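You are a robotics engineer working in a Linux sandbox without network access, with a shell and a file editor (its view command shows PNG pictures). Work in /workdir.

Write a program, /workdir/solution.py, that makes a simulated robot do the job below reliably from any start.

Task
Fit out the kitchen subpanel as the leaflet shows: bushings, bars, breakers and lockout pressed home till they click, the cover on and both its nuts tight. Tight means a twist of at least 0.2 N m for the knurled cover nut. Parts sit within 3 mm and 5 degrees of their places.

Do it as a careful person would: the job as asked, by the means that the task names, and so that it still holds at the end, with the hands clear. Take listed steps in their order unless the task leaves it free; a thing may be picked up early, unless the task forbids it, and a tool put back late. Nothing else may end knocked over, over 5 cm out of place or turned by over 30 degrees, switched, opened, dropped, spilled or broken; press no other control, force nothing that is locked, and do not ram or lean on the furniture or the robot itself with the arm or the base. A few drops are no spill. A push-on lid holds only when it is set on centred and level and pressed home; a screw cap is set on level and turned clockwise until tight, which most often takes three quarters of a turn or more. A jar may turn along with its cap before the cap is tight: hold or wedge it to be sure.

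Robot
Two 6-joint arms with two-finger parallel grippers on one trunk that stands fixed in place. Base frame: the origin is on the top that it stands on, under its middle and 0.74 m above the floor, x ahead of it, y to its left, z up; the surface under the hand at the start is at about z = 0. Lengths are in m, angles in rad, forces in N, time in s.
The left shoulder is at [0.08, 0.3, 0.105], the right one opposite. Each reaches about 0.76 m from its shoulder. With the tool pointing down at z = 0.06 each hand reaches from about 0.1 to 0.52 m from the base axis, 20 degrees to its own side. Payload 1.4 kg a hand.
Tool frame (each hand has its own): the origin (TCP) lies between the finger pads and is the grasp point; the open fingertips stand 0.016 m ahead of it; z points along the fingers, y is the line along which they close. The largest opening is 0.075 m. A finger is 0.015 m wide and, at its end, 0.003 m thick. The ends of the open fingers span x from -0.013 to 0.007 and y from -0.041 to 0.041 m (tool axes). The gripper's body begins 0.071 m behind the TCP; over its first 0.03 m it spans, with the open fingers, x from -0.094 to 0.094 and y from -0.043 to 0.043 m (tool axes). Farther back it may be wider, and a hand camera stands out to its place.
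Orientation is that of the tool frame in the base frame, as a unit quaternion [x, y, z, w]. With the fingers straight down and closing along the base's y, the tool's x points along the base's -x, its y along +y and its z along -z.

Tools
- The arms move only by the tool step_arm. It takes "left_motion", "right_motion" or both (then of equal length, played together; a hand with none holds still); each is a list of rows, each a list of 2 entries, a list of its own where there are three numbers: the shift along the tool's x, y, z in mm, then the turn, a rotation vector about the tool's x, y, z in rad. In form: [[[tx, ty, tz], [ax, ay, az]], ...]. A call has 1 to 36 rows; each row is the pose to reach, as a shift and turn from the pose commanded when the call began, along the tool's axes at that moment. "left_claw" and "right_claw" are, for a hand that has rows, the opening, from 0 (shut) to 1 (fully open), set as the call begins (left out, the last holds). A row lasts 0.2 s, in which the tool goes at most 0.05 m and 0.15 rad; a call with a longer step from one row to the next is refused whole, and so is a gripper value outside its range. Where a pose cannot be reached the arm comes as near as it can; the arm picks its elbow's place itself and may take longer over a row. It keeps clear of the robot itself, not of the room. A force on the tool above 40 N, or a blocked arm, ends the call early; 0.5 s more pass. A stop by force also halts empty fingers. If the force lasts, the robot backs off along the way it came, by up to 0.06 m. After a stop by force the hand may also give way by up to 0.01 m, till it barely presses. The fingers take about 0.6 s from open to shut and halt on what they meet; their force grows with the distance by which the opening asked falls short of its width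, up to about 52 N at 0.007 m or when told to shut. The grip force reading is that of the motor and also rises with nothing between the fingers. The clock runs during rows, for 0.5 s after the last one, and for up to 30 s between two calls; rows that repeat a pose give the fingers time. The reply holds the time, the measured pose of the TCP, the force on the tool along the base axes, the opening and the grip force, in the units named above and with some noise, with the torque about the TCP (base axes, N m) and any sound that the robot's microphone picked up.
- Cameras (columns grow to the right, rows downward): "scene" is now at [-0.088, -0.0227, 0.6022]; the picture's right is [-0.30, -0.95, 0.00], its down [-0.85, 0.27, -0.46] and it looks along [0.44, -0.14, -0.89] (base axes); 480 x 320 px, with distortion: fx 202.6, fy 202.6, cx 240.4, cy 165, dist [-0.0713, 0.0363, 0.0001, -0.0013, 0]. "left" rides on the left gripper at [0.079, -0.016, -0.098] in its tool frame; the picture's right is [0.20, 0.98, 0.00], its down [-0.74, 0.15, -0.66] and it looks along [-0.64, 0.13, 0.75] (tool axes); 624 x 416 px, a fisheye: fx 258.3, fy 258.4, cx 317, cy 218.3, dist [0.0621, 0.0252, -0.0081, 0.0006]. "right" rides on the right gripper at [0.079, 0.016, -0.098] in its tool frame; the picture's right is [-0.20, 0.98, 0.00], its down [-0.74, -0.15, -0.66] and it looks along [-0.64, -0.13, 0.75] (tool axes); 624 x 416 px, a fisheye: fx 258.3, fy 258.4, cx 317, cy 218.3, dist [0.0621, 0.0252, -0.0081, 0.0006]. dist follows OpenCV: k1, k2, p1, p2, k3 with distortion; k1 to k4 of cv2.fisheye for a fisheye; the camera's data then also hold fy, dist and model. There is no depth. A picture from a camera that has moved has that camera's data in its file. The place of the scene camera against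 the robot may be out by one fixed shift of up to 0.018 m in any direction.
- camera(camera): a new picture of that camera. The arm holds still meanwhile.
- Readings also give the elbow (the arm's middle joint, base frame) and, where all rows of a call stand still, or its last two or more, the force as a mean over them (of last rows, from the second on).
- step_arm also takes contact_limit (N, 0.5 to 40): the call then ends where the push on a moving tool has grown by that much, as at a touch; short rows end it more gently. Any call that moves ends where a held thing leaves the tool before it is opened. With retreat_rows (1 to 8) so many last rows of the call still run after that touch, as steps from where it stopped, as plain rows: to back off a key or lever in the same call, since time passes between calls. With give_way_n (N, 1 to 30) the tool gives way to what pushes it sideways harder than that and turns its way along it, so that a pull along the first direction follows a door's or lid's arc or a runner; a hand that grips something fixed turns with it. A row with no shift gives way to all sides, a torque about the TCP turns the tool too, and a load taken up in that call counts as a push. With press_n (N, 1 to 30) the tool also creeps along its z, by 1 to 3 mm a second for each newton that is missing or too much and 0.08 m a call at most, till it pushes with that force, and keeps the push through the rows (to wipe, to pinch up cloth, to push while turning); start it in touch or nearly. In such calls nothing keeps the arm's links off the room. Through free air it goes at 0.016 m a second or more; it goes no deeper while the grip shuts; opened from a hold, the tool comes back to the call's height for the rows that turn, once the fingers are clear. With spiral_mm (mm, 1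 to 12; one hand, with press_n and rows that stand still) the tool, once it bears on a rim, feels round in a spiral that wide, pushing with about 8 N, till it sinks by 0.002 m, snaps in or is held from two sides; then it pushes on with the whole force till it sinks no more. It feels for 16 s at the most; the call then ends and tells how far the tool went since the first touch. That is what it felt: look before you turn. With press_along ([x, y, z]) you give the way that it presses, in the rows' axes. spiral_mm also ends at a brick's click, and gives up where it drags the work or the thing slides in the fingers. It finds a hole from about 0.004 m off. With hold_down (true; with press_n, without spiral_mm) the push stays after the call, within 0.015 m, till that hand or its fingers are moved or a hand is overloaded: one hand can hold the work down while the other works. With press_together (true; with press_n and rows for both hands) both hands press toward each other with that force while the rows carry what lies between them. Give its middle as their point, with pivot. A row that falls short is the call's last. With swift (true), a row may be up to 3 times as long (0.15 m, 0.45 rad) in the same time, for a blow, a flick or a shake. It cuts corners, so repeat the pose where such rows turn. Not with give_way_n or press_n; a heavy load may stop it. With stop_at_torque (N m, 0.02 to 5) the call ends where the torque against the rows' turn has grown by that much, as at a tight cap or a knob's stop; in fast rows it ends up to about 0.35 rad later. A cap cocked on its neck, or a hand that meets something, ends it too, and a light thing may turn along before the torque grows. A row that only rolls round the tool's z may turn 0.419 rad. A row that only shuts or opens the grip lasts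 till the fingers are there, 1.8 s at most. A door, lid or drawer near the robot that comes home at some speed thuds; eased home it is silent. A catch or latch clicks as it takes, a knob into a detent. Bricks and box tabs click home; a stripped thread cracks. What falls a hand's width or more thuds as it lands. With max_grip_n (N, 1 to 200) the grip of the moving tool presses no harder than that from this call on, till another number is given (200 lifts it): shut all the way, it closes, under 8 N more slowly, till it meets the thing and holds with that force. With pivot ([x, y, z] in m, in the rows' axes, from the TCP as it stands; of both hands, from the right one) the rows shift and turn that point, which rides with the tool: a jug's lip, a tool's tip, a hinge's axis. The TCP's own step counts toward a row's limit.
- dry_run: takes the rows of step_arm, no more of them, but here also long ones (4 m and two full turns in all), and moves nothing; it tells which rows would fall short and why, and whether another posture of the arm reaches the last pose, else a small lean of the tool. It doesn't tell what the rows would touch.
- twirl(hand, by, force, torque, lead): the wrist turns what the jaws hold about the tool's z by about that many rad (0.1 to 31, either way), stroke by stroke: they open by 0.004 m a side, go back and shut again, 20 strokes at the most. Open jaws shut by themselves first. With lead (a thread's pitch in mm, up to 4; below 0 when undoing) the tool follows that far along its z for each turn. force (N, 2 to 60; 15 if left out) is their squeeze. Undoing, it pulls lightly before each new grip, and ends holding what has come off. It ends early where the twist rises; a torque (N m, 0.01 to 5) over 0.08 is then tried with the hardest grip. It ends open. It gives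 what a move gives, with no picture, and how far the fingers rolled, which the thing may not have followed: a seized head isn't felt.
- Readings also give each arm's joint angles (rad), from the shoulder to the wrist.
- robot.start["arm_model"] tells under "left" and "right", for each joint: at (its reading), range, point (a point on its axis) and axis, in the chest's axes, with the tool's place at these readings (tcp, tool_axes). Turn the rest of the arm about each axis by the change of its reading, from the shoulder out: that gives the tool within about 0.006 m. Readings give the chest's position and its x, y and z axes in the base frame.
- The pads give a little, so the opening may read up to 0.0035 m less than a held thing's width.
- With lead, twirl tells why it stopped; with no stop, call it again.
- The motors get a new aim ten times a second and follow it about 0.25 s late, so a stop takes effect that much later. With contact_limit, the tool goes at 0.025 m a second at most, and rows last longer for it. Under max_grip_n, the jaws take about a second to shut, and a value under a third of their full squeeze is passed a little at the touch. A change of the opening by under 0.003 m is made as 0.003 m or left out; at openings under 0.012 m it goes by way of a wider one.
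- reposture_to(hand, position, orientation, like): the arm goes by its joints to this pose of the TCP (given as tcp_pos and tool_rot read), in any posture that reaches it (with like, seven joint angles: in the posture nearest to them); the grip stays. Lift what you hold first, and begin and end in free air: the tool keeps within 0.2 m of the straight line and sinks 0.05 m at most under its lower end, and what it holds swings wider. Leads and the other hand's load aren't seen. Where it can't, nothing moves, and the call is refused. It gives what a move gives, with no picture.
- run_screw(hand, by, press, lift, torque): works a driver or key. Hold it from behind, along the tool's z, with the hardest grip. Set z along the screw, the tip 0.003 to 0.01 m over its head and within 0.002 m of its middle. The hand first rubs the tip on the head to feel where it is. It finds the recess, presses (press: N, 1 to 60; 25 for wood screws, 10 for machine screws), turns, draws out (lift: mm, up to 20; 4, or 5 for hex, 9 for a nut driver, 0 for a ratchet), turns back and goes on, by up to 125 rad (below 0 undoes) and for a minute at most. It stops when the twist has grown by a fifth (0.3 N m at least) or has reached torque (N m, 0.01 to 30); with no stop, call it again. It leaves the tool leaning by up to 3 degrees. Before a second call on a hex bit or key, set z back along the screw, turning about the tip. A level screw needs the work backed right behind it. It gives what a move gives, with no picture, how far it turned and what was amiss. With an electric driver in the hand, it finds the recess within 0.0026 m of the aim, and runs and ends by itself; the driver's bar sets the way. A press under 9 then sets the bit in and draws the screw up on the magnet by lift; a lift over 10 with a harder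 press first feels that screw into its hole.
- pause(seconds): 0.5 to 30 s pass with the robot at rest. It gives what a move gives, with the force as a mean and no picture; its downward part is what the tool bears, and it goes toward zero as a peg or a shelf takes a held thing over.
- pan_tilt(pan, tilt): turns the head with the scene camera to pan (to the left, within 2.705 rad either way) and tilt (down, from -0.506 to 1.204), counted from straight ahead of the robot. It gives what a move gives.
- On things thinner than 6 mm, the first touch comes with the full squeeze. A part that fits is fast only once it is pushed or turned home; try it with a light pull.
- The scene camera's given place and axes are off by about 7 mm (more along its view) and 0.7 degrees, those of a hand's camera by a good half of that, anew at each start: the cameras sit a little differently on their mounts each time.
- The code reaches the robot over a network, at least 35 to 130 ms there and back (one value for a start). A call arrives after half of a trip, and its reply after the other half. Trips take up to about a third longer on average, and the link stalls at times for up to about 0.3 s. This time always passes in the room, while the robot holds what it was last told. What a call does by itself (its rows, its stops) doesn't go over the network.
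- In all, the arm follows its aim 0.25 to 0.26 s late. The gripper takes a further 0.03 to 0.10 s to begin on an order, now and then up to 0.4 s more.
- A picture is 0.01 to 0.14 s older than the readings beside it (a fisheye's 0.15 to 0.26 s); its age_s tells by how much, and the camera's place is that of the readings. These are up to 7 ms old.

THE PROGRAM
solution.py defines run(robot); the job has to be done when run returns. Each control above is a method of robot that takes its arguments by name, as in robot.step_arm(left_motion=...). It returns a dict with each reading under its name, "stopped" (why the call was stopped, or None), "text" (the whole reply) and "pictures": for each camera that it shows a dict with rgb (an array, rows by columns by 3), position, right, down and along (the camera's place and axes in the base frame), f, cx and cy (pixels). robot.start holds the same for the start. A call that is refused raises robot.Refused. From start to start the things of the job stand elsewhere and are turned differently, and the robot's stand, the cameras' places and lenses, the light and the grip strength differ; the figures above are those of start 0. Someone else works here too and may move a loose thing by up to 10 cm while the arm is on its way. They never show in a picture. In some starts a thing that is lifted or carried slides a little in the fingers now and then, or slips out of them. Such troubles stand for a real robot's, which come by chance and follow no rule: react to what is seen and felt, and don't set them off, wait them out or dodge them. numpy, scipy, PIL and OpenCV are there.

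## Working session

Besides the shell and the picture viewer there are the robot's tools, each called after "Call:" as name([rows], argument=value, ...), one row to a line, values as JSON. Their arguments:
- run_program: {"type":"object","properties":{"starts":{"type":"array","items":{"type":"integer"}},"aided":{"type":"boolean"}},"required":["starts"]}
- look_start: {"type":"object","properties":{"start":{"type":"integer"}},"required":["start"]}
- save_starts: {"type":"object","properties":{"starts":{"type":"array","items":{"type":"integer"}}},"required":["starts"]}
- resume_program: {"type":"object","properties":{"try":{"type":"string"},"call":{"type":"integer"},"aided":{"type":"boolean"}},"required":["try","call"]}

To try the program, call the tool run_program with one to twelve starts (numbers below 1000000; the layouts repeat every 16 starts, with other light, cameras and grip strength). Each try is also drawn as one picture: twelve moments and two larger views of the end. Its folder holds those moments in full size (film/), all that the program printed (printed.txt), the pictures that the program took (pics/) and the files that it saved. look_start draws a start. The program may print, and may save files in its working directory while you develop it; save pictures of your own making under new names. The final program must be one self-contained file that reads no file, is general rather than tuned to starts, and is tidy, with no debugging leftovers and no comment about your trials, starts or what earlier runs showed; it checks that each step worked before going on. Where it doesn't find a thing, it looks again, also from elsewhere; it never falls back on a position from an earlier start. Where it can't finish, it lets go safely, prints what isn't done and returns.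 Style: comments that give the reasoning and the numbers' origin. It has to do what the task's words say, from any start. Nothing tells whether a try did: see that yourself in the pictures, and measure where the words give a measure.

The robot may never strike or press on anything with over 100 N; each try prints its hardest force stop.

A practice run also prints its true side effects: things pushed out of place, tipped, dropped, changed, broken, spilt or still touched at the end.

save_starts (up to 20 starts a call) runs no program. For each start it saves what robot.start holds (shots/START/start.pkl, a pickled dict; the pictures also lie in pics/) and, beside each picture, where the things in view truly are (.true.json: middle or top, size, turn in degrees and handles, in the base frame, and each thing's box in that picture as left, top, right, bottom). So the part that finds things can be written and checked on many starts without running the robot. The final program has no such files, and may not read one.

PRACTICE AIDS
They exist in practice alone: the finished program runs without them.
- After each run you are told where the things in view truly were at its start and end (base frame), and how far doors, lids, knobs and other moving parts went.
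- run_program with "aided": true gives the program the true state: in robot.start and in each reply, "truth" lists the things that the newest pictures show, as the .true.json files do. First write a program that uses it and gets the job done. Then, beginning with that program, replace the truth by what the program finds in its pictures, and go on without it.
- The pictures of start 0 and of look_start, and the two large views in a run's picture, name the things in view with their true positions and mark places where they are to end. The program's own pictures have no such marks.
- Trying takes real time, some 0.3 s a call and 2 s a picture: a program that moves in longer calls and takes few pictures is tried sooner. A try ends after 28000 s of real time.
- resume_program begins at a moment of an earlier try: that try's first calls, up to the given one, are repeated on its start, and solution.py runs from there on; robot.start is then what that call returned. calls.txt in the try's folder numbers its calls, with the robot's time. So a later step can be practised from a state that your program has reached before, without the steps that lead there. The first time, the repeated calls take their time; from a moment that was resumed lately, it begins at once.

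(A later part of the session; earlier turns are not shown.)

```bash
cd /workdir && cat src/i_job.py
```

```text
# ----------------------------------------------------------------------------
# Getting to know the place.
# ----------------------------------------------------------------------------

# Views of the box that exercise every joint: the point looked at (mm, box axes), the way the
# camera faces (degrees), its distance (m), and the hand's lean outward and sideways.
CALIBRATION_VIEWS = dict(
    right=[(-10, 0, 0, 0.27, 0, 0), (-10, 0, 85, 0.25, 0, 0), (0, 0, 30, 0.26, 0.5, 0.25), (-30, -30, -45, 0.22, 0, 0)],
    left=[(0, 30, -60, 0.28, 0, 0), (0, 30, -110, 0.26, 0, 0), (0, 40, -10, 0.26, 0, 0), (-20, 20, -55, 0.3, 0.6, 0.2)])
PARKED_SWING = dict(right=-60 * DEG, left=40 * DEG)  # out of the other arm's way and of the scene camera's
CELLS = np.c_[grid(*(np.arange(a + 0.02, b, 0.02) for a, b in BENCH.T))]
CELLS = np.c_[CELLS, np.full(len(CELLS), 0.01)]


class Explorer:
    def __init__(self, robot):
        self.robot = robot
        self.right, self.left = self.arms = Arm(robot, "right"), Arm(robot, "left")
        self.world = World(self.arms)
        self.out = None  # the arm that is at work; the other one is parked
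        self.last_seen = np.zeros(3)  # where the part at work was last known to be

    def obstacles(self, arm, but=None):
        other = self.left if arm is self.right else self.right
        return self.world.things(but) + [Thing("parked arm", flat(*other.chain.base[:2], PARKED_SWING[other.side]))]

    def parked(self, arm):
        return tucked(arm, np.r_[PARKED_SWING[arm.side], np.zeros(5)])

    def go(self, arm, goal, opening=None, but=None):
        """Through the air to the joint angles `goal`."""
        if self.out not in (None, arm):
            self.go(self.out, self.parked(self.out))
        self.out = arm
        hand = arm.hand(max(arm.opening, opening or 0), arm.held)
        way = None if goal is None else route(arm, goal, self.obstacles(arm, but), hand)
        if way is None:
            raise Trouble(f"no clear way for the {arm.side} arm")
        arm.follow(way, opening, 0.6 if arm.held else 1.0)

    def scene_view(self, pan, tilt):
        self.robot.pan_tilt(pan=pan, tilt=tilt)
        pic = self.robot.camera(camera="scene")["pictures"]["scene"]
        return View(pic, camera_place(pic))

    def find_box(self):
        """The box and the leaflet, roughly, from the head.  Returns the view that showed them."""
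        pic = self.robot.start["pictures"]["scene"]
        others = (self.scene_view(pan, tilt) for tilt in (1.1, 0.85) for pan in (-0.5, 0.0, 0.5))
        for view in itertools.chain([View(pic, camera_place(pic))], others):
            fit = self.world.first_sight_of_box(view, np.arange(-42, 43, 6) * DEG)
            if fit:
                self.world.box = Thing("box", flat(*fit.T[:2, 3], yaw_of(fit.T)))
                self.world.leaflet = Thing("leaflet", Finder(view).leaflet(self.world.box)[1])
                return view
        raise Trouble("the box isn't to be seen")

    def calibrate(self, arm):
        world, calibration = self.world, arm.calibration
        view, fit = arm.find_fingers(arm.view_of(self.robot.start["pictures"][arm.side]))
        dev_print(arm.side, "fingers", fit.share)  #DEV
        if fit.share > 0.6:
            calibration.note_fingers(view, fit)
            calibration.refit(world.box.T)
        views = CALIBRATION_VIEWS[arm.side]
        for k, (x, y, yaw, distance, lean, side) in enumerate(views * 2):
            if k >= len(views) and len(calibration.sightings) >= 3:
                return
            point, distance = apply(world.box.T, (x * MM, y * MM, 0.02)), distance + 0.02 * (k >= len(views))
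            goal = vantage(arm, point, yaw_of(world.box.T) + yaw * DEG, distance, self.obstacles(arm), lean, side)
            if goal is None:
                continue
            self.go(arm, goal)
            view = arm.look()
            if not calibration.sightings or world.see_box(arm, view) is None:
                fit = world.first_sight_of_box(view, yaw_of(world.box.T) + np.arange(-12, 13, 3) * DEG)
                dev_print("    first sight", fit and (round(fit.share, 2), twist_to(world.box.T, fit.T) * TW))  #DEV
                if fit:
                    calibration.note_box(arm.q, view, fit)
            calibration.refit(world.box.T)
        if len(calibration.sightings) < 2:
            raise Trouble(f"the {arm.side} hand's camera doesn't find the box")

    def get_ready(self):
        world = self.world
        scene = self.find_box()
        dev_tag("cal")  #DEV
        self.out = self.left
        self.calibrate(self.right)
        # The arm tells better than the head where the box is, so all that the head saw moves along.
        shift = self.right.calibration.values[10:13] * (1, 1, 0)
        self.right.calibration.values[10:13] -= shift
        world.box.T, world.leaflet.T, scene.place = (shifted(T, -shift) for T in (world.box.T, world.leaflet.T, scene.place))
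        self.calibrate(self.left)
        # The hands look first where the head sees something that is neither wood nor known.
        interest, shown = np.full(len(CELLS), 0.3), scene.shows(CELLS)
        uv = scene.pixel(CELLS[shown])
        wood = cv2.erode(Finder(scene).likeness("wood"), np.ones((5, 5)))[tuple(uv.round().astype(int).T[::-1])]
        interest[shown] = np.where(scene.trace(world.fixed(), uv).thing < 0, 1.03 - np.clip(2 * wood, 0, 1), 0.1)
        self.survey(interest, world.missing, 16)

    def stations(self, arm):
        """Places to look at the bench from, each with the cells that it shows well."""
        pic = self.robot.start["pictures"][arm.side]
        for swing, radius, turn in itertools.product(np.arange(-80, 61, 14) * DEG, (0.17, 0.3, 0.43, 0.56), (0, -0.8, 0.8)):
            point = arm.chain.base + (radius * math.cos(swing), radius * math.sin(swing), 0.02)
            q = vantage(arm, point, swing + turn, 0.26, self.obstacles(arm)) if on_bench(point[:2]) else None
            if q is not None:
                view = arm.view_of(pic, q)
                shown = view.shows(CELLS) & (np.linalg.norm(CELLS - view.place[:3, 3], axis=1) < 0.34)
                shown[shown] = view.trace(self.world.fixed(), view.pixel(CELLS[shown])).thing < 0
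                yield arm, q, shown

    def seek(self, kind):
        """Looks for a part that is lost, first round where it last was."""
        near = np.exp(-0.5 * (np.linalg.norm((CELLS - self.last_seen)[:, :2], axis=1) / 0.07) ** 2)
        self.survey(0.02 + near, lambda: kind in self.world.missing(), 12)

    def survey(self, interest, wanted, most):
        """Looks from wherever most of the interesting cells show, till nothing is wanted any more."""
        dev_tag("survey")  #DEV
        stations = [station for arm in self.arms if not arm.held for station in self.stations(arm)]
        for _ in range(most):
            if not wanted() or not stations:
                return
            gains = [interest[shown].sum() / (1 + 0.3 * abs(q[0] - arm.q[0]) + 0.3 * abs(q[5]) + 1.5 * (arm is not self.out))
                     for arm, q, shown in stations]
            arm, q, shown = stations.pop(int(np.argmax(gains)))
            try:
                self.go(arm, q, FULL_OPENING)
            except Trouble:
                continue
            self.world.update(arm.look())
            interest[shown] *= 0.2
            dev_print("survey", arm.side, q.round(2), "missing", self.world.missing())  #DEV
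```

```bash
cd /workdir && sed -n 1,320p src/j_job.py
```

```text
# ----------------------------------------------------------------------------
# Taking and setting down.
# ----------------------------------------------------------------------------

PADS = pose(UP * 12 * MM)  # where the pads bear on a part, in tool axes
GRIPPED = np.r_[np.array([1.5, 0.7, 0.7]) * MM, np.array([0.5, 0.5, 0.7]) * DEG]  # sigmas of a part's pose as it is gripped
SLIP = np.r_[np.array([0.9, 0.4, 3.5]) * MM, np.array([0.7, 3.5, 0.7]) * DEG]     # and of a slide, about PADS
CARRY = CRUISE - 15 * MM   # a part's foot at this height is above the breakers that stand about
# To rake a part in, the hand lies on its side, which keeps the camera off the bench: the lean (rad),
# and the opening that lifts the hand's body clear while the lower finger does the work.
RAKES = [(0.6, 0.0), (0.7, 0.0), (0.8, 0.0), (0.9, 0.025), (1.0, 0.05), (1.1, FULL_OPENING)]


def holds(arm, grip):
    return -4.5 < arm.opening / MM - grip.width < 4.0  # the pads give by up to 3.5 mm


def tips_height(T, opening):
    return apply(T, np.vstack(finger_points(opening)))[:, 2].min()


class Handler(Explorer):
    def look_aside(self, part):
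        """Looks at a part in a tight spot from wherever it shows best, and keeps its pose against the box."""
        world, others = self.world, self.world.things(part)
        stations = [(arm, q) for arm in self.arms for yaw in np.arange(0, 360, 20) * DEG
                    if (q := vantage(arm, part.middle, yaw, 0.2, self.obstacles(arm))) is not None]
        if not stations:
            return
        arm, q = max(stations, key=lambda s: (1 + 0.3 * (s[0] is self.out))
                     * len(s[0].view_of(self.robot.start["pictures"][s[0].side], s[1]).outline(part, others)[0]))
        self.go(arm, q, FULL_OPENING)
        view = arm.look()
        world.update(view)
        box = world.see_box(arm, view) if part.seen_in is view else None
        if box is not None:
            T, sight = inv(box) @ part.T, (part.middle - view.place[:3, 3]) @ box[:3, :3]
            part.by_box = T if world.in_box(part) else shifted(T, -sight * part.at(T).foot / sight[2])  # both stand on the bench
            part.T = settled(part.kind, world.box.T @ part.by_box)
            dev_print("  aside", T[:3, 3], part.by_box[:3, 3])  #DEV

    def locate(self, arm, part):
        """Looks, and tells whether the part's pose is now known in this view: by itself, or by way of the box."""
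        view, before = arm.look(), part.T
        self.world.update(view)
        if part not in self.world.loose:
            raise Trouble(f"the {part.kind} isn't where it was")
        if part.seen_in is not view:
            box = None if part.by_box is None else self.world.see_box(arm, view)
            if box is None:
                dev_print("  UNSEEN", part.kind)  #DEV
                return False
            part.T = settled(part.kind, box @ part.by_box)
        if not MARKS[part.kind].period and part.T[2, 2] * before[2, 2] > 0.999:  # a round part's turn means nothing
            part.T = pose(part.T[:3, 3], before[:3, :3])
        return True

    def hover(self, arm, part, then):
        """Chooses a grasp and looks from high above it and again from close by, since the part may
        have been moved.  Returns the grasp, and how far above it the hand is."""
        grasp, unseen = None, 0
        for _ in range(8):
            before = part.T
            if grasp is None:
                grasp, height = best_grasp(arm, part, self.obstacles(arm, part), then), None
                if grasp is None:
                    raise Trouble(f"the {part.kind} can't be gripped where it is")
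            grip, T = grasp.grip, part.T @ grasp.reach
            opening, high = opening_for(grip, grip.play), max(CRUISE - part.foot - grip.low * MM, (grip.top - grip.low + 14) * MM)
            low = high if high < 55 * MM else (grip.top - grip.low + 14) * MM
            if height is None:
                self.go(arm, above(arm, T, high), max(opening, WIDE))
                height = high
            else:
                arm.free_move(climb(arm, T, height, low))
                height = low
            if not self.locate(arm, part):
                part.shunned.append(T)
                grasp, unseen = None, unseen + 1
                if unseen == 2:
                    self.look_aside(part)
                continue
            shift = twist_to(before, part.T)
            dev_print("  pick", arm.side, part.kind, round(height / MM), (shift * TW).round(1), "z", round(part.foot / MM, 1), "cost", round(grasp.cost, 2), "lean", round(np.arccos(-grasp.hold[2, 2]), 2), round(norm(twist_to(grasp.hold, grasp.reach)[3:]), 2), "play", grip.play, grip.x)  #DEV
            if norm(shift[:3]) > 15 * MM or norm(shift[3:]) > 10 * DEG \
                    or awkwardness(arm, part.T @ grasp.reach, opening, self.obstacles(arm, part), margin=0.3) == np.inf:
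                grasp = None
            elif height == low:
                return grasp, height
        self.world.loose = [other for other in self.world.loose if other is not part]
        raise Trouble(f"the {part.kind} can't be made out")

    def feel_bench(self, arm, part, T, opening):
        """One picture tells a small part's distance only to some mm.  A light touch on the bench
        beside it tells its height, and with that where along the line of sight it is."""
        drop = tips_height(T, opening) - part.foot
        if abs(part.foot) > 12 * MM or awkwardness(arm, raised(T, -drop), opening, self.obstacles(arm, part), margin=0.3) == np.inf:
            return
        arm.line(raised(T, 10 * MM - drop), pace=0.3, rest=0)
        arm.touch(4, 19 * MM)
        rise = tips_height(arm.T, opening) - part.foot
        dev_print("  bench", round(rise / MM, 1), arm.force)  #DEV
        if abs(rise) > 8.5 * MM:
            self.back_off(arm, opening)
            raise Trouble(f"the fingers don't get down beside the {part.kind}")
        sight = part.middle - part.seen_in.place[:3, 3]
        part.T = shifted(part.T, sight * rise / sight[2])

    def grip_part(self, arm, part, grasp, height):
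        """From that height above the grasp, goes down and shuts the fingers.  Returns the pose aimed at."""
        grip, T = grasp.grip, part.T @ grasp.reach
        opening, start = opening_for(grip, grip.play), (grip.top - grip.low + 5) * MM
        arm.free_move(climb(arm, T, height, start), opening, rest=0)
        arm.settle(arm.calibration.tool(above(arm, T, start)), TIPS, 1.0 * MM)
        if grip.low < 16 and part.kind != "cover":
            self.feel_bench(arm, part, T, opening)
        T = raised(part.T @ grasp.reach, 6 * MM * grip.rests)
        arm.line(T, pace=0.3, rest=0)
        arm.settle(T, TIPS, 0.8 * MM)
        if grip.rests:
            arm.touch(4, 12 * MM)
        dev_print("  at grasp", (arm.T[:3, 3] - (part.T @ grasp.reach)[:3, 3]).round(4) * 1000, arm.force)  #DEV
        arm.grip(0.0, max_grip_n=200)
        dev_print("  gripped", round(arm.opening / MM, 1), grip.width, (arm.T[:3, 3] - (part.T @ grasp.reach)[:3, 3]).round(4) * 1000, arm.force)  #DEV
        if not holds(arm, grip):
            self.back_off(arm, opening)
            raise Trouble(f"the fingers missed the {part.kind}")
        return T

    def pick(self, arm, part, then):
        """Grips a part and lifts it.  `then` tells for each grasp the cost of what is to follow."""
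        dev_tag("pick")  #DEV
        self.last_seen = part.middle
        try:
            grasp, height = self.hover(arm, part, then)
            T = self.grip_part(arm, part, grasp, height)
        except Trouble:
            part.shunned.append(arm.T)
            raise
        self.world.loose.remove(part)
        # The pads centre the part between them; along them it stays where the hand came to stand.
        hold = grasp.hold if grasp.grip.rests else moved(grasp.hold, twist_to(T, arm.T) * (1, 0, 1, 0, 1, 0))
        arm.held, arm.grasp, self.last_seen = Thing(part.kind, inv(hold)), grasp, part.middle
        shown = self.note_hold(arm)
        arm.free_move(climb(arm, arm.T, 0, max(CARRY - part.foot, 20 * MM), arm.held.T[:3, 3]), rest=0)
        if not shown:
            self.note_hold(arm)

    def note_hold(self, arm):
        """Keeps how the part looks in the fingers, best while it still stands where it was seen.
        Returns whether most of it showed."""
        view, pads, part = arm.look(), arm.T @ PADS, arm.held.at(arm.T @ arm.held.T)
        fit = view.fit(part, self.world.things(), spread_for(arm.held.T, GRIPPED), (4, 3, 2, 2))
        dev_print("    hold", round(fit.share, 2), fit.count, (twist_to(pads, fit.T @ inv(part.T) @ pads) * TW).round(1))  #DEV
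        if fit.share > 0.6 and fit.count >= 25:
            part.T = fit.T
        P, *looks = view.edges_on(part, self.world.things())
        arm.held.T, arm.as_gripped = inv(arm.T) @ part.T, (inv(pads) @ part.T, [apply(inv(pads) @ part.T, P)] + looks)
        return fit.count >= 0.6 * len(view.outline(part, [])[0])

    def see_held(self, arm, view):
        """Measures how far the part has slid along the pads or turned between them since it was gripped."""
        if not holds(arm, arm.grasp.grip):
            raise Trouble(f"the {arm.held.kind} has slipped out")
        (first, edges), pads = arm.as_gripped, arm.T @ PADS

        def outline(T):
            shown = view.shows(apply(T, edges[0]))
            return [column[shown] for column in edges]

        fit = view.adjust(arm.T @ arm.held.T @ inv(first), SLIP, outline, (2, 2))
        wide = max((view.adjust(moved(pads, np.array(guess) * SLIP), SLIP, outline, (10, 6, 4, 2, 2))
                    for guess in ((0, 0, 0, 0, 0, 0), (0, 0, 2, 0, 0, 0), (0, 0, 0, 0, 2, 0), (0, 0, 0, 0, -2, 0))), key=lambda f: f.share)
        dev_print("    held", fit.count, *(f"{f.share:.2f} {(twist_to(pads, f.T) * TW)[[0, 2, 4]].round(1)}" for f in (fit, wide)), round(arm.opening / MM, 1))  #DEV
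        fit = wide if wide.share > fit.share + 0.05 else fit
        if fit.share < 0.4:
            raise Trouble(f"the {arm.held.kind} isn't seen in the fingers")
        # Under a pixel is the measure's own scatter.
        motion = np.linalg.norm(view.pixel(apply(fit.T, edges[0])) - view.pixel(apply(pads, edges[0])), axis=1).mean()
        arm.held.T = inv(arm.T) @ (fit.T if motion > 1.0 else pads) @ first
        if motion > 1.0: dev_print("    SLID", round(motion, 1), (twist_to(pads, fit.T) * TW)[[0, 2, 4]].round(1))  #DEV

    def back_off(self, arm, opening):
        """Lets go and rises straight up."""
        arm.held = None
        arm.grip(opening)
        arm.free_move(climb(arm, arm.T, 0, max(25 * MM, CRUISE + 5 * MM - apply(arm.T, TIPS)[2])))

    def free_spots(self, outline, near):
        """Poses on the bench, nearest to a point first, with a finger's room all round these points."""
        things = self.world.things()
        sides = [np.linspace(a, b, 2 + int((b - a) / 0.016)) for a, b in zip(outline.min(0)[:2], outline.max(0)[:2])]
        skirt = np.pad(grid(*sides), ((0, 0), (0, 2)), constant_values=0.012)
        spots = CELLS[on_bench(CELLS[:, :2] + 0.06) & on_bench(CELLS[:, :2] - 0.06)]
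        spots = [spot for spot in spots if min(norm(spot - arm.chain.base) for arm in self.arms) > 0.18]
        for (x, y, _), yaw in itertools.product(sorted(spots, key=lambda spot: norm(spot[:2] - near[:2])), sorted(range(-150, 181, 30), key=abs)):
            if clearance(placed(T := flat(x, y, yaw * DEG), skirt), things) > 0.016:
                yield T

    def plan_setting_down(self, arm, then):
        """The held part's poses as it is let go and after that: as nearly upright as can be, and easy for the right hand."""
        kind, grasp, hold, best = arm.held.kind, arm.grasp, inv(arm.held.T), (np.inf, None, None)
        between = (self.world.box.T[:3, 3] + arm.chain.base) / 2
        options = RELEASES[kind][:1] if grasp.grip.yaws else itertools.chain(
            *(releases_for(arm, kind, T, grasp.grip) for T in (hold, grasp.hold)))
        for release in itertools.islice(options, 6):
            outline, tried = np.vstack([apply(T, arm.held.shape.points) for T in (release.T, release.rest)]), 0
            for T in self.free_spots(outline, between):
                hand, there = T @ release.T @ hold, Thing(kind, T @ release.rest)
                folded = max(0, -1.8 - arm.solve(hand)[2])  # with the elbow bent much more, the wrist meets the arm's base
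                cost = folded + awkwardness(arm, hand, opening_for(grasp.grip, 6), self.obstacles(arm), 15 * MM) if folded < 0.4 else np.inf
                if cost < best[0] and (again := best_grasp(self.right, there, self.obstacles(self.right), ferrying if there.tipped else then, best[0] - cost)):
                    best = (cost + again.cost, T @ release.T, there.T)
                tried += best[0] < np.inf
                if best[0] < 0.45 + 1.8 * there.tipped or tried > 900:
                    break
            if best[0] < np.inf:
                dev_print("  set down at", best[1][:3, 3], "up", best[1][2, :3].round(2), round(best[0], 2), arm.solve(best[1] @ hold).round(2))  #DEV
                return best[1:]
        raise Trouble(f"there is no room to set the {kind} down")

    def set_down(self, arm, then):
        dev_tag("set down")  #DEV
        kind, grip, foot = arm.held.kind, arm.grasp.grip, arm.held.middle
        place, rest = self.plan_setting_down(arm, then)
        self.go(arm, above(arm, place @ inv(arm.held.T), CARRY, foot))
        view = arm.look()
        try:
            self.see_held(arm, view)
        except Trouble:  # however it hangs in the fingers, it is best off on the bench
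            if not holds(arm, grip):
                raise
        self.world.update(view, [arm.held.at(arm.T @ arm.held.T)])
        T = place @ inv(arm.held.T)
        if clearance(placed(T, arm.hand(held=arm.held)), self.world.loose) < 3 * MM or not clears_bench(arm.hand(), raised(T, 8 * MM)):
            raise Trouble(f"something is in the {kind}'s way")
        arm.free_move(climb(arm, T, CARRY, 12 * MM, foot))
        arm.touch(4, 24 * MM)
        dev_print("  down", (twist_to(place, arm.T @ arm.held.T) * TW).round(1), arm.force)  #DEV
        arm.look()  #DEV
        part = Thing(kind, shifted(rest, (arm.T @ arm.held.T - place)[:3, 3]))
        part.facing, part.unsure = 1.0, self.world.upset
        self.world.loose.append(part)
        if abs(T[2, 1]) > 0.4:  # a bar that leans on the lower finger sinks with it, and then slides off it
            arm.held = None
            for opening in np.linspace(arm.opening, FULL_OPENING, 5)[1:]:
                arm.grip(opening, 0.4)
                arm.look()  #DEV
            arm.line(shifted(arm.T, -np.sign(T[2, 1]) * unit(T[:3, 1] * (1, 1, 0)) * 25 * MM), pace=0.15)
            arm.look()  #DEV
        self.back_off(arm, max(arm.opening, opening_for(grip, 6)))
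        return part

    def plan_rake(self, arm, part):
        """The hand's pose with a fingertip just behind the part, that fingertip, the opening and the way to go; or None."""
        others, out = self.obstacles(arm, part), np.r_[outward(arm, part.middle), 0]
        body = np.c_[apply(part.T, part.shape.points), np.zeros(len(part.shape.points))]
        needed = min(5 * MM, clearance(body, others) - 0.3 * MM)
        turns = sorted(np.arange(-165, 181, 15) * DEG, key=abs)
        for under, turn, length in itertools.product((1.6, np.inf), turns, (0.06, 0.09, 0.04)):  # best to an easy grasp
            back = rot(UP * turn) @ out
            way = -length * back
            if min(clearance(body + np.r_[way * f, 0], others) for f in (0.1, 0.25, 0.5, 0.75, 1)) < needed:
                continue
            behind = part.middle + back * (((body[:, :3] - part.middle) @ back).max() + 5 * MM)
            behind[2] = body[:, 2].max() - 4 * MM
            for x, (lean, opening), side in itertools.product((0, 4 * MM), RAKES, (1, -1)):
                R = hand_down(math.atan2(back[1], back[0]) + side * np.pi / 2, lean * back[:2])
                tip = np.array([x, -np.sign(R[2, 1]) * (opening / 2 + FINGER[0, 4]), TIP])
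                T = pose(behind - R @ tip, R)
                if all(awkwardness(arm, shifted(T, way * f), opening, others, 10 * MM) < np.inf for f in (0, 0.5, 1)) \
                        and above(arm, T, CARRY, tip) is not None:
                    there = part.at(shifted(part.T, way))
                    if any(best_grasp(hand, there, self.obstacles(hand, part), ferrying, under) for hand in self.arms):
                        return T, tip, opening, way
                    break
        return None

    def rake(self, arm, part):
        """Draws a low part that no grip gets at to where one does, under a fingertip that bears lightly on its far edge."""
        dev_tag("rake")  #DEV
        self.last_seen = part.middle
        for height in (CARRY, 25 * MM, None):
            plan = self.plan_rake(arm, part)
            if plan is None:
                raise Trouble(f"the {part.kind} can't be drawn out")
            T, tip, opening, way = plan
            dev_print("  rake", arm.side, part.T[:3, 3], arm.solve(T).round(2), tip, opening, way)  #DEV
            if height:
                self.go(arm, above(arm, T, height, tip), opening)
                self.locate(arm, part)
        arm.line(raised(T, 9 * MM), opening)
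        arm.settle(raised(T, 9 * MM), tip)
        arm.touch(4, 18 * MM)
        dev_print("  rake on", ((apply(arm.T, tip) - apply(T, tip)) * 1000).round(1), arm.force)  #DEV
        arm.look()  #DEV
        start = arm.calibration.tool(arm.chain.solve(arm.aim) - arm.bias)
        arm.press(3, arm.rows_to(shifted(start, way), 0.12))
        dev_print("  raked", ((apply(arm.T, tip) - apply(T, tip)) * 1000).round(1), arm.force)  #DEV
        arm.look()  #DEV
        part.T, part.by_box, part.shunned = shifted(part.T, way), None, []
        self.back_off(arm, opening)
        self.world.update(arm.look())


# ----------------------------------------------------------------------------
# Doing the job.
# ----------------------------------------------------------------------------

ATTEMPTS = 8
MISHAPS = (Trouble, ValueError, IndexError, cv2.error)  # a fit on a useless picture may also fail in the numbers
STROKE = 225 * DEG  # as far as the wrist rolls, and five of the eight flats as which a nut's knurl grips
PECKS = [(1, 0), (-1, 0), (0, 1), (0, -1), (2, 0), (-2, 0), (1, 1), (-1, -1), (1, -1), (-1, 1), (0, 0)]
THREAD = 6 * MM     # a nut that is set on its stud stands this far above the cover; a turn takes it down 1 mm


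class Job(Handler):
    def cost_of_fitting(self, step):
```

```bash
cd /workdir && sed -n 321,606p src/j_job.py
```

```text
        """For the right hand: a function from a grasp to the cost of fitting the part with it."""
        known, places = {}, same_places(step.kind, self.world.box.T @ step.seat)

        def cost(grasp):
            hold = grasp.hold if MARKS[step.kind].period else flat(0, 0, -facing(grasp.hold)) @ grasp.hold
            key = (grasp.grip, tuple(hold.round(4).ravel()))
            if key not in known:  # a pinch is only for turning a part over, and a nut is turned about the tool's z
                known[key] = np.inf if not grasp.grip.yaws or step.kind == "nut" and hold[2, 2] > -0.999 else best_place(
                    self.right, step.kind, hold, grasp.grip, places, self.obstacles(self.right), step.stops[-1])[0]
            return known[key]
        return cost

    def fetch(self, step):
        """Gets a part for this step into the right hand, by way of a nearer spot if need be."""
        world, then = self.world, self.cost_of_fitting(step)
        ways = [(self.right, then), (self.right, ferrying), (self.left, ferrying)]
        looked = False
        for _ in range(6):
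            if not world.of_kind(step.kind):
                self.seek(step.kind)
            # One that has come to lie in the box would be in the way of the others.
            parts = [part for part in world.of_kind(step.kind) if world.in_box(part)] or world.of_kind(step.kind)
            if not parts:
                raise Trouble(f"no {step.kind} is to be seen")
            plans = [(grasp.cost, part, arm, after) for part in parts for arm, after in ways
                     if (grasp := best_grasp(arm, part, self.obstacles(arm, part), after))]
            if plans:
                _, part, arm, after = min(plans, key=lambda plan: plan[0])
                self.pick(arm, part, after)
                if after is then:
                    return
                part = self.set_down(arm, then)
                if not part.tipped:
                    return self.pick(self.right, part, then)
                continue
            self.last_seen = parts[0].middle
            if not looked:  # a few mm may make the difference
                for part in parts:
                    self.look_aside(part)
                looked = True
                continue
            rakes = [(norm(part.middle - arm.chain.base), arm, part) for part in parts
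                     for arm in self.arms if part.kind in LOW_PARTS and self.plan_rake(arm, part)]
            if not rakes:
                break
            self.rake(*min(rakes, key=lambda plan: plan[0])[1:])
        world.loose = [part for part in world.loose if part.kind != step.kind]  # they may have been seen wrongly
        raise Trouble(f"no {step.kind} is within reach")

    def align(self, step):
        """Brings the held part to just above its seat.  One picture shows both it and the box, so
        what is left of the calibration's error drops out.  Returns where the seat seems to be."""
        arm, world = self.right, self.world
        dev_tag("align")  #DEV
        places = same_places(step.kind, world.box.T @ step.seat)
        cost, seat = best_place(arm, step.kind, inv(arm.held.T), arm.grasp.grip, places, self.obstacles(arm), step.stops[-1], 0.3)
        if cost == np.inf:
            raise Trouble(f"the {step.kind} can't be fitted as it is held")
        in_box, height = inv(world.box.T) @ seat, step.stops[0]
        self.go(arm, above(arm, seat @ inv(arm.held.T), height, arm.held.T[:3, 3]))
        for stop in step.stops:
            if stop != height:
                arm.free_move(climb(arm, seat @ inv(arm.held.T), height, stop, arm.held.T[:3, 3], 0.3))
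                height = stop
            for _ in range(3):
                view = arm.look()
                self.see_held(arm, view)
                box = world.see_box(arm, view, [arm.held.at(arm.T @ arm.held.T)])
                if box is None:
                    raise Trouble("the box isn't seen")
                seat, foot = box @ in_box, arm.held.T[:3, 3]
                off = twist_to(raised(seat, stop), arm.T @ arm.held.T)
                dev_print("  align", step.kind, round(stop / MM), (off * TW).round(1))  #DEV
                goal = above(arm, seat @ inv(arm.held.T), stop, foot)
                if goal is None:
                    raise Trouble(f"the {step.kind}'s seat is out of reach as it is held")
                arm.settle(arm.calibration.tool(goal), foot, 0.5 * MM)
                if norm(off[:2]) < (2.5 if stop == step.stops[-1] else 5) * MM:
                    break
        return seat

    def lower_into(self, step, seat):
        """Lowers the part till it bears on something.  If that is a rim, it is lifted and tried a little to the
        side: the wrist is too soft to slide it there.  Returns where the seat is found to be.
        Every rim is 7.5 mm or more above the seat, or 5 mm above the start of a nut's thread."""
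        arm, down, stop = self.right, -seat[:3, 2], step.stops[-1]
        dev_tag("press")  #DEV
        # The camera is least sure of the way that it faces, most of all along a bar.
        aside = flat(0, 0, facing(arm.T))[:3, :2] * (3.5 if step.kind in BARS else 2.2, 1.8) * MM
        place = seat
        for peck in PECKS:
            arm.touch(10 if step.kind in BARS else 5, stop + 4 * MM, down)
            if step.kind in BARS:  # with one end on the rim it tips between the pads
                self.see_held(arm, arm.look())
            off = twist_to(seat, arm.T @ arm.held.T)
            dev_print("  lowered", "(0, 0)" if place is seat else tuple(((place - seat)[:2, 3] / MM).round(1).tolist()), (off * TW).round(1), arm.force)  #DEV
            tipped = norm(off[3:5]) > 2.2 * DEG
            if arm.snapped or off[2] < (THREAD + 2.5 * MM if step.kind == "nut" else 5 * MM) and not tipped:
                return place
            arm.look()  #DEV
            if step.kind in BARS and tipped:
                place = place @ pose((0, -np.sign(off[3]) * 2.5 * MM, 0))  # toward its low end
            else:
                place = shifted(seat, aside @ peck)
            arm.line(raised(arm.T, stop - off[2]), rest=0)
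            T = raised(place @ inv(arm.held.T), stop)
            arm.line(T, rest=0)
            arm.settle(T, arm.held.T[:3, 3], 0.5 * MM)
        raise Trouble(f"the {step.kind} doesn't go in")

    def press_till_it_snaps(self, seat):
        """Pushes ever harder.  The controller's push ends at 30 N and a catch may need 45 N, so the
        last of it comes from aiming deeper, which the robot's own force stop bounds."""
        arm, down = self.right, -seat[:3, 2]
        for force in (14, 21, 30):
            if not arm.snapped:
                arm.press(force, arm.still(1.4), down)
                dev_print("  press", force, ((arm.T[:3, 3] - seat[:3, 3]) * 1000).round(1), arm.force, round(arm.opening / MM, 1))  #DEV
        for _ in range(3):
            if arm.snapped or arm.nudge(2 * MM * down):
                break
            dev_print("  nudge", ((arm.T[:3, 3] - seat[:3, 3]) * 1000).round(1), arm.force)  #DEV

    def press_from_above(self, step, seat):
        """With the fingertips on its top the part is free to find its own way down."""
        arm, grip = self.right, PRESSES[step.kind]
        dev_tag("press top")  #DEV
        options = [(lean + awkwardness(arm, T, opening_for(grip, 0), self.obstacles(arm), 12 * MM), T) for yaw in grip.yaws
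                   for lean in (0, 0.15, 0.3) for T in [seat @ grasp_of(grip, yaw * DEG, lean, 0).hold]]
        cost, T = min(options, key=lambda option: option[0])
        if cost == np.inf:
            raise Trouble(f"the fingers don't get at the {step.kind}'s top")
        self.go(arm, above(arm, T, 25 * MM), opening_for(grip, 0))
        arm.free_move(climb(arm, T, 25 * MM, 9 * MM, pace=0.3), rest=0)
        arm.settle(raised(T, 9 * MM), TIPS)
        arm.touch(5, 12 * MM)
        dev_print("  on top", (arm.T[:3, 3] - T[:3, 3]).round(4) * 1000, arm.force)  #DEV
        self.press_till_it_snaps(seat)
        arm.touch(3)
        self.back_off(arm, arm.opening)

    def tighten(self, seat):
        """Turns the nut clockwise, stroke by stroke, till it twice running resists with 0.33 N m: well over
        the 0.2 N m asked.  Under a 40 N grip the fingers would ride over the knurl at 0.7 N m."""
        arm = self.right
        dev_tag("tighten")  #DEV
        foot, opening = arm.held.T[:3, 3], opening_for(arm.grasp.grip, 7)
        first = arm.T
        axis = flat(*apply(first, foot)[:2])
        middle = facing(first) - arm.q[5]  # the way the hand faces in the middle of its roll
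        # After the first stroke the fingertips stay 5.5 mm above the cover, and the nut sinks between them.
        later = seat[2, 3] + 5.5 * MM - tips_height(first, opening)

        def at(turn, rise):
            return raised(axis @ flat(0, 0, middle + turn - facing(first)) @ inv(axis) @ first, rise)

        def rows(a, b, rises, step):
            n = 2 + int(abs(b - a) / step)
            return [arm.solve(at(*pair)) for pair in np.linspace((a, rises[0]), (b, rises[1]), n)[1:]] + [arm.solve(at(b, rises[1]))]

        arm.bias, rises, stops = np.zeros(6), (-1 * MM, -2 * MM), 0
        for _ in range(18):  # the thread's six turns take ten strokes
            began = wrap(facing(arm.T) - middle)
            stopped = arm.play(rows(began, -STROKE / 2, rises, 0.06 if stops else 0.135), stop_at_torque=0.33)
            ended = wrap(facing(arm.T) - middle)
            dev_print("  stroke", round(began, 2), round(ended, 2), (apply(inv(seat) @ arm.T, foot) * 1000).round(1), arm.force, arm.reply["right_torque"], round(arm.opening / MM, 1))  #DEV
            if stopped and "torque" not in stopped:
                break
            stops = stops + 1 if stopped else 0
            if stops > 1 and began - ended < 0.7:
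                return True
            if not stopped or ended < 0.8 - STROKE / 2:
                rises = (later + 0.6 * MM, later - 0.6 * MM)
                arm.grip(opening, 0.6)
                arm.play(rows(ended, STROKE / 2, (rises[1], rises[0]), 0.35), swift=True)
                arm.settle(at(STROKE / 2, rises[0]), foot, 1.5 * MM)
                arm.grip(0.0, 1.0, max_grip_n=40)
                if not holds(arm, arm.grasp.grip):
                    break
        return False

    def see_seated(self, step):
        """The part as it is seen at its seat, or None; and where the seat seems to be."""
        dev_tag("check")  #DEV
        arm, world = self.right, self.world
        seat = world.box.T @ step.seat
        for turn in (None, 0, 60, -60):
            if turn is not None:
                goal = vantage(arm, seat[:3, 3], yaw_of(seat) + turn * DEG, 0.2, self.obstacles(arm) + [Thing(step.kind, seat)])
                if goal is None:
                    continue
                self.go(arm, goal)
            view = arm.look()
            box = world.see_box(arm, view, [Thing(step.kind, world.box.T @ step.seat)])
            if box is not None:
                seat = box @ step.seat
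                fit = view.fit(Thing(step.kind, seat), [world.box.at(box)], spread_of(3, 4, 2, 3), (8, 5, 3, 2))
                dev_print("  check", round(fit.share, 2), fit.count, (twist_to(seat, fit.T) * TW).round(1))  #DEV
                if fit.share > 0.5 and fit.count >= FEW:
                    return Thing(step.kind, fit.T), seat
        return None, seat

    def fit_part(self, step):
        arm, world = self.right, self.world
        if not arm.held:
            self.fetch(step)
        arm.snapped, seat = False, self.align(step)
        dev_checkpoint("aligned")  #DEV
        seat = self.lower_into(step, seat)
        if step.kind == "nut":
            fast = self.tighten(seat)
        else:
            if step.kind in PRESSES:
                self.press_till_it_snaps(seat)
            arm.touch(3, down=-seat[:3, 2])
        self.back_off(arm, opening_for(arm.grasp.grip, RELEASE))
        part, seat = self.see_seated(step)
        if step.kind in PRESSES and part and not arm.snapped:
            self.press_from_above(step, seat)
            part, seat = self.see_seated(step)
        off = twist_to(seat, part.T) if part else np.full(6, np.inf)
        in_place = norm(off[:2]) < 3.5 * MM and off[2] < 6 * MM and norm(off[3:5]) < 5 * DEG
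        if not (arm.snapped if step.kind in PRESSES else in_place and (step.kind != "nut" or fast)):
            if part:
                world.loose.append(part)
            self.last_seen = seat[:3, 3]
            raise Trouble(f"the {step.kind} isn't home")
        dev_print("  DONE", step.kind, "in place", int(in_place))  #DEV
        world.add_to_box(step)
        arm.calibration.refit(world.box.T)

    def recover(self, step, keep):
        """After a trouble: gets the hand up, and empty unless it may keep the part for another try."""
        arm, self.world.upset = self.out, True
        dev_tag("recover")  #DEV
        arm.look()  #DEV
        if arm.held and holds(arm, arm.grasp.grip):
            part = arm.held.at(arm.T @ arm.held.T)
            arm.free_move(climb(arm, arm.T, 0, max(10 * MM, CARRY - part.foot), arm.held.middle))
            if not keep or arm is not self.right or not arm.grasp.grip.yaws:
                self.set_down(arm, self.cost_of_fitting(step))
            return
        slipped = arm.held
        self.back_off(arm, max(arm.opening, 20 * MM) + 4 * MM)
        self.world.update(arm.look())
        if slipped:  # till it is found it may be in the way of anything
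            self.last_seen = arm.T[:3, 3]
            self.seek(slipped.kind)

    def do(self, step):
        """After a trouble the same hold gets a second try; then the part is set down and taken anew."""
        for attempt in range(ATTEMPTS):
            try:
                if attempt:
                    self.recover(step, keep=attempt % 2 == 1)
                return self.fit_part(step)
            except MISHAPS as trouble:
                dev_trouble(trouble)  #DEV
                why = trouble
        raise Trouble(why)

    def finish(self, step):
        """Sets down what is still held, and takes the hands clear."""
        for _ in range(3):
            try:
                if step:
                    self.recover(step, keep=False)
                return self.go(self.out, self.parked(self.out))
            except MISHAPS as trouble:
                dev_trouble(trouble)  #DEV
                print(f"The {self.out.side} arm didn't get clear: {trouble}.")


def run(robot):
    job, step = Job(robot), None
    try:
        job.get_ready()
        for step in STEPS:
            job.do(step)
        step = None
        print("All parts are in, the cover is on, both nuts are tight and the lockout is on.")
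    except MISHAPS as trouble:
        left = STEPS[len(job.world.fitted):]
        print(f"Stopped, as {trouble}.  Not fitted: {', '.join(step.kind for step in left)}.")
    if job.out:
        job.finish(step)
```

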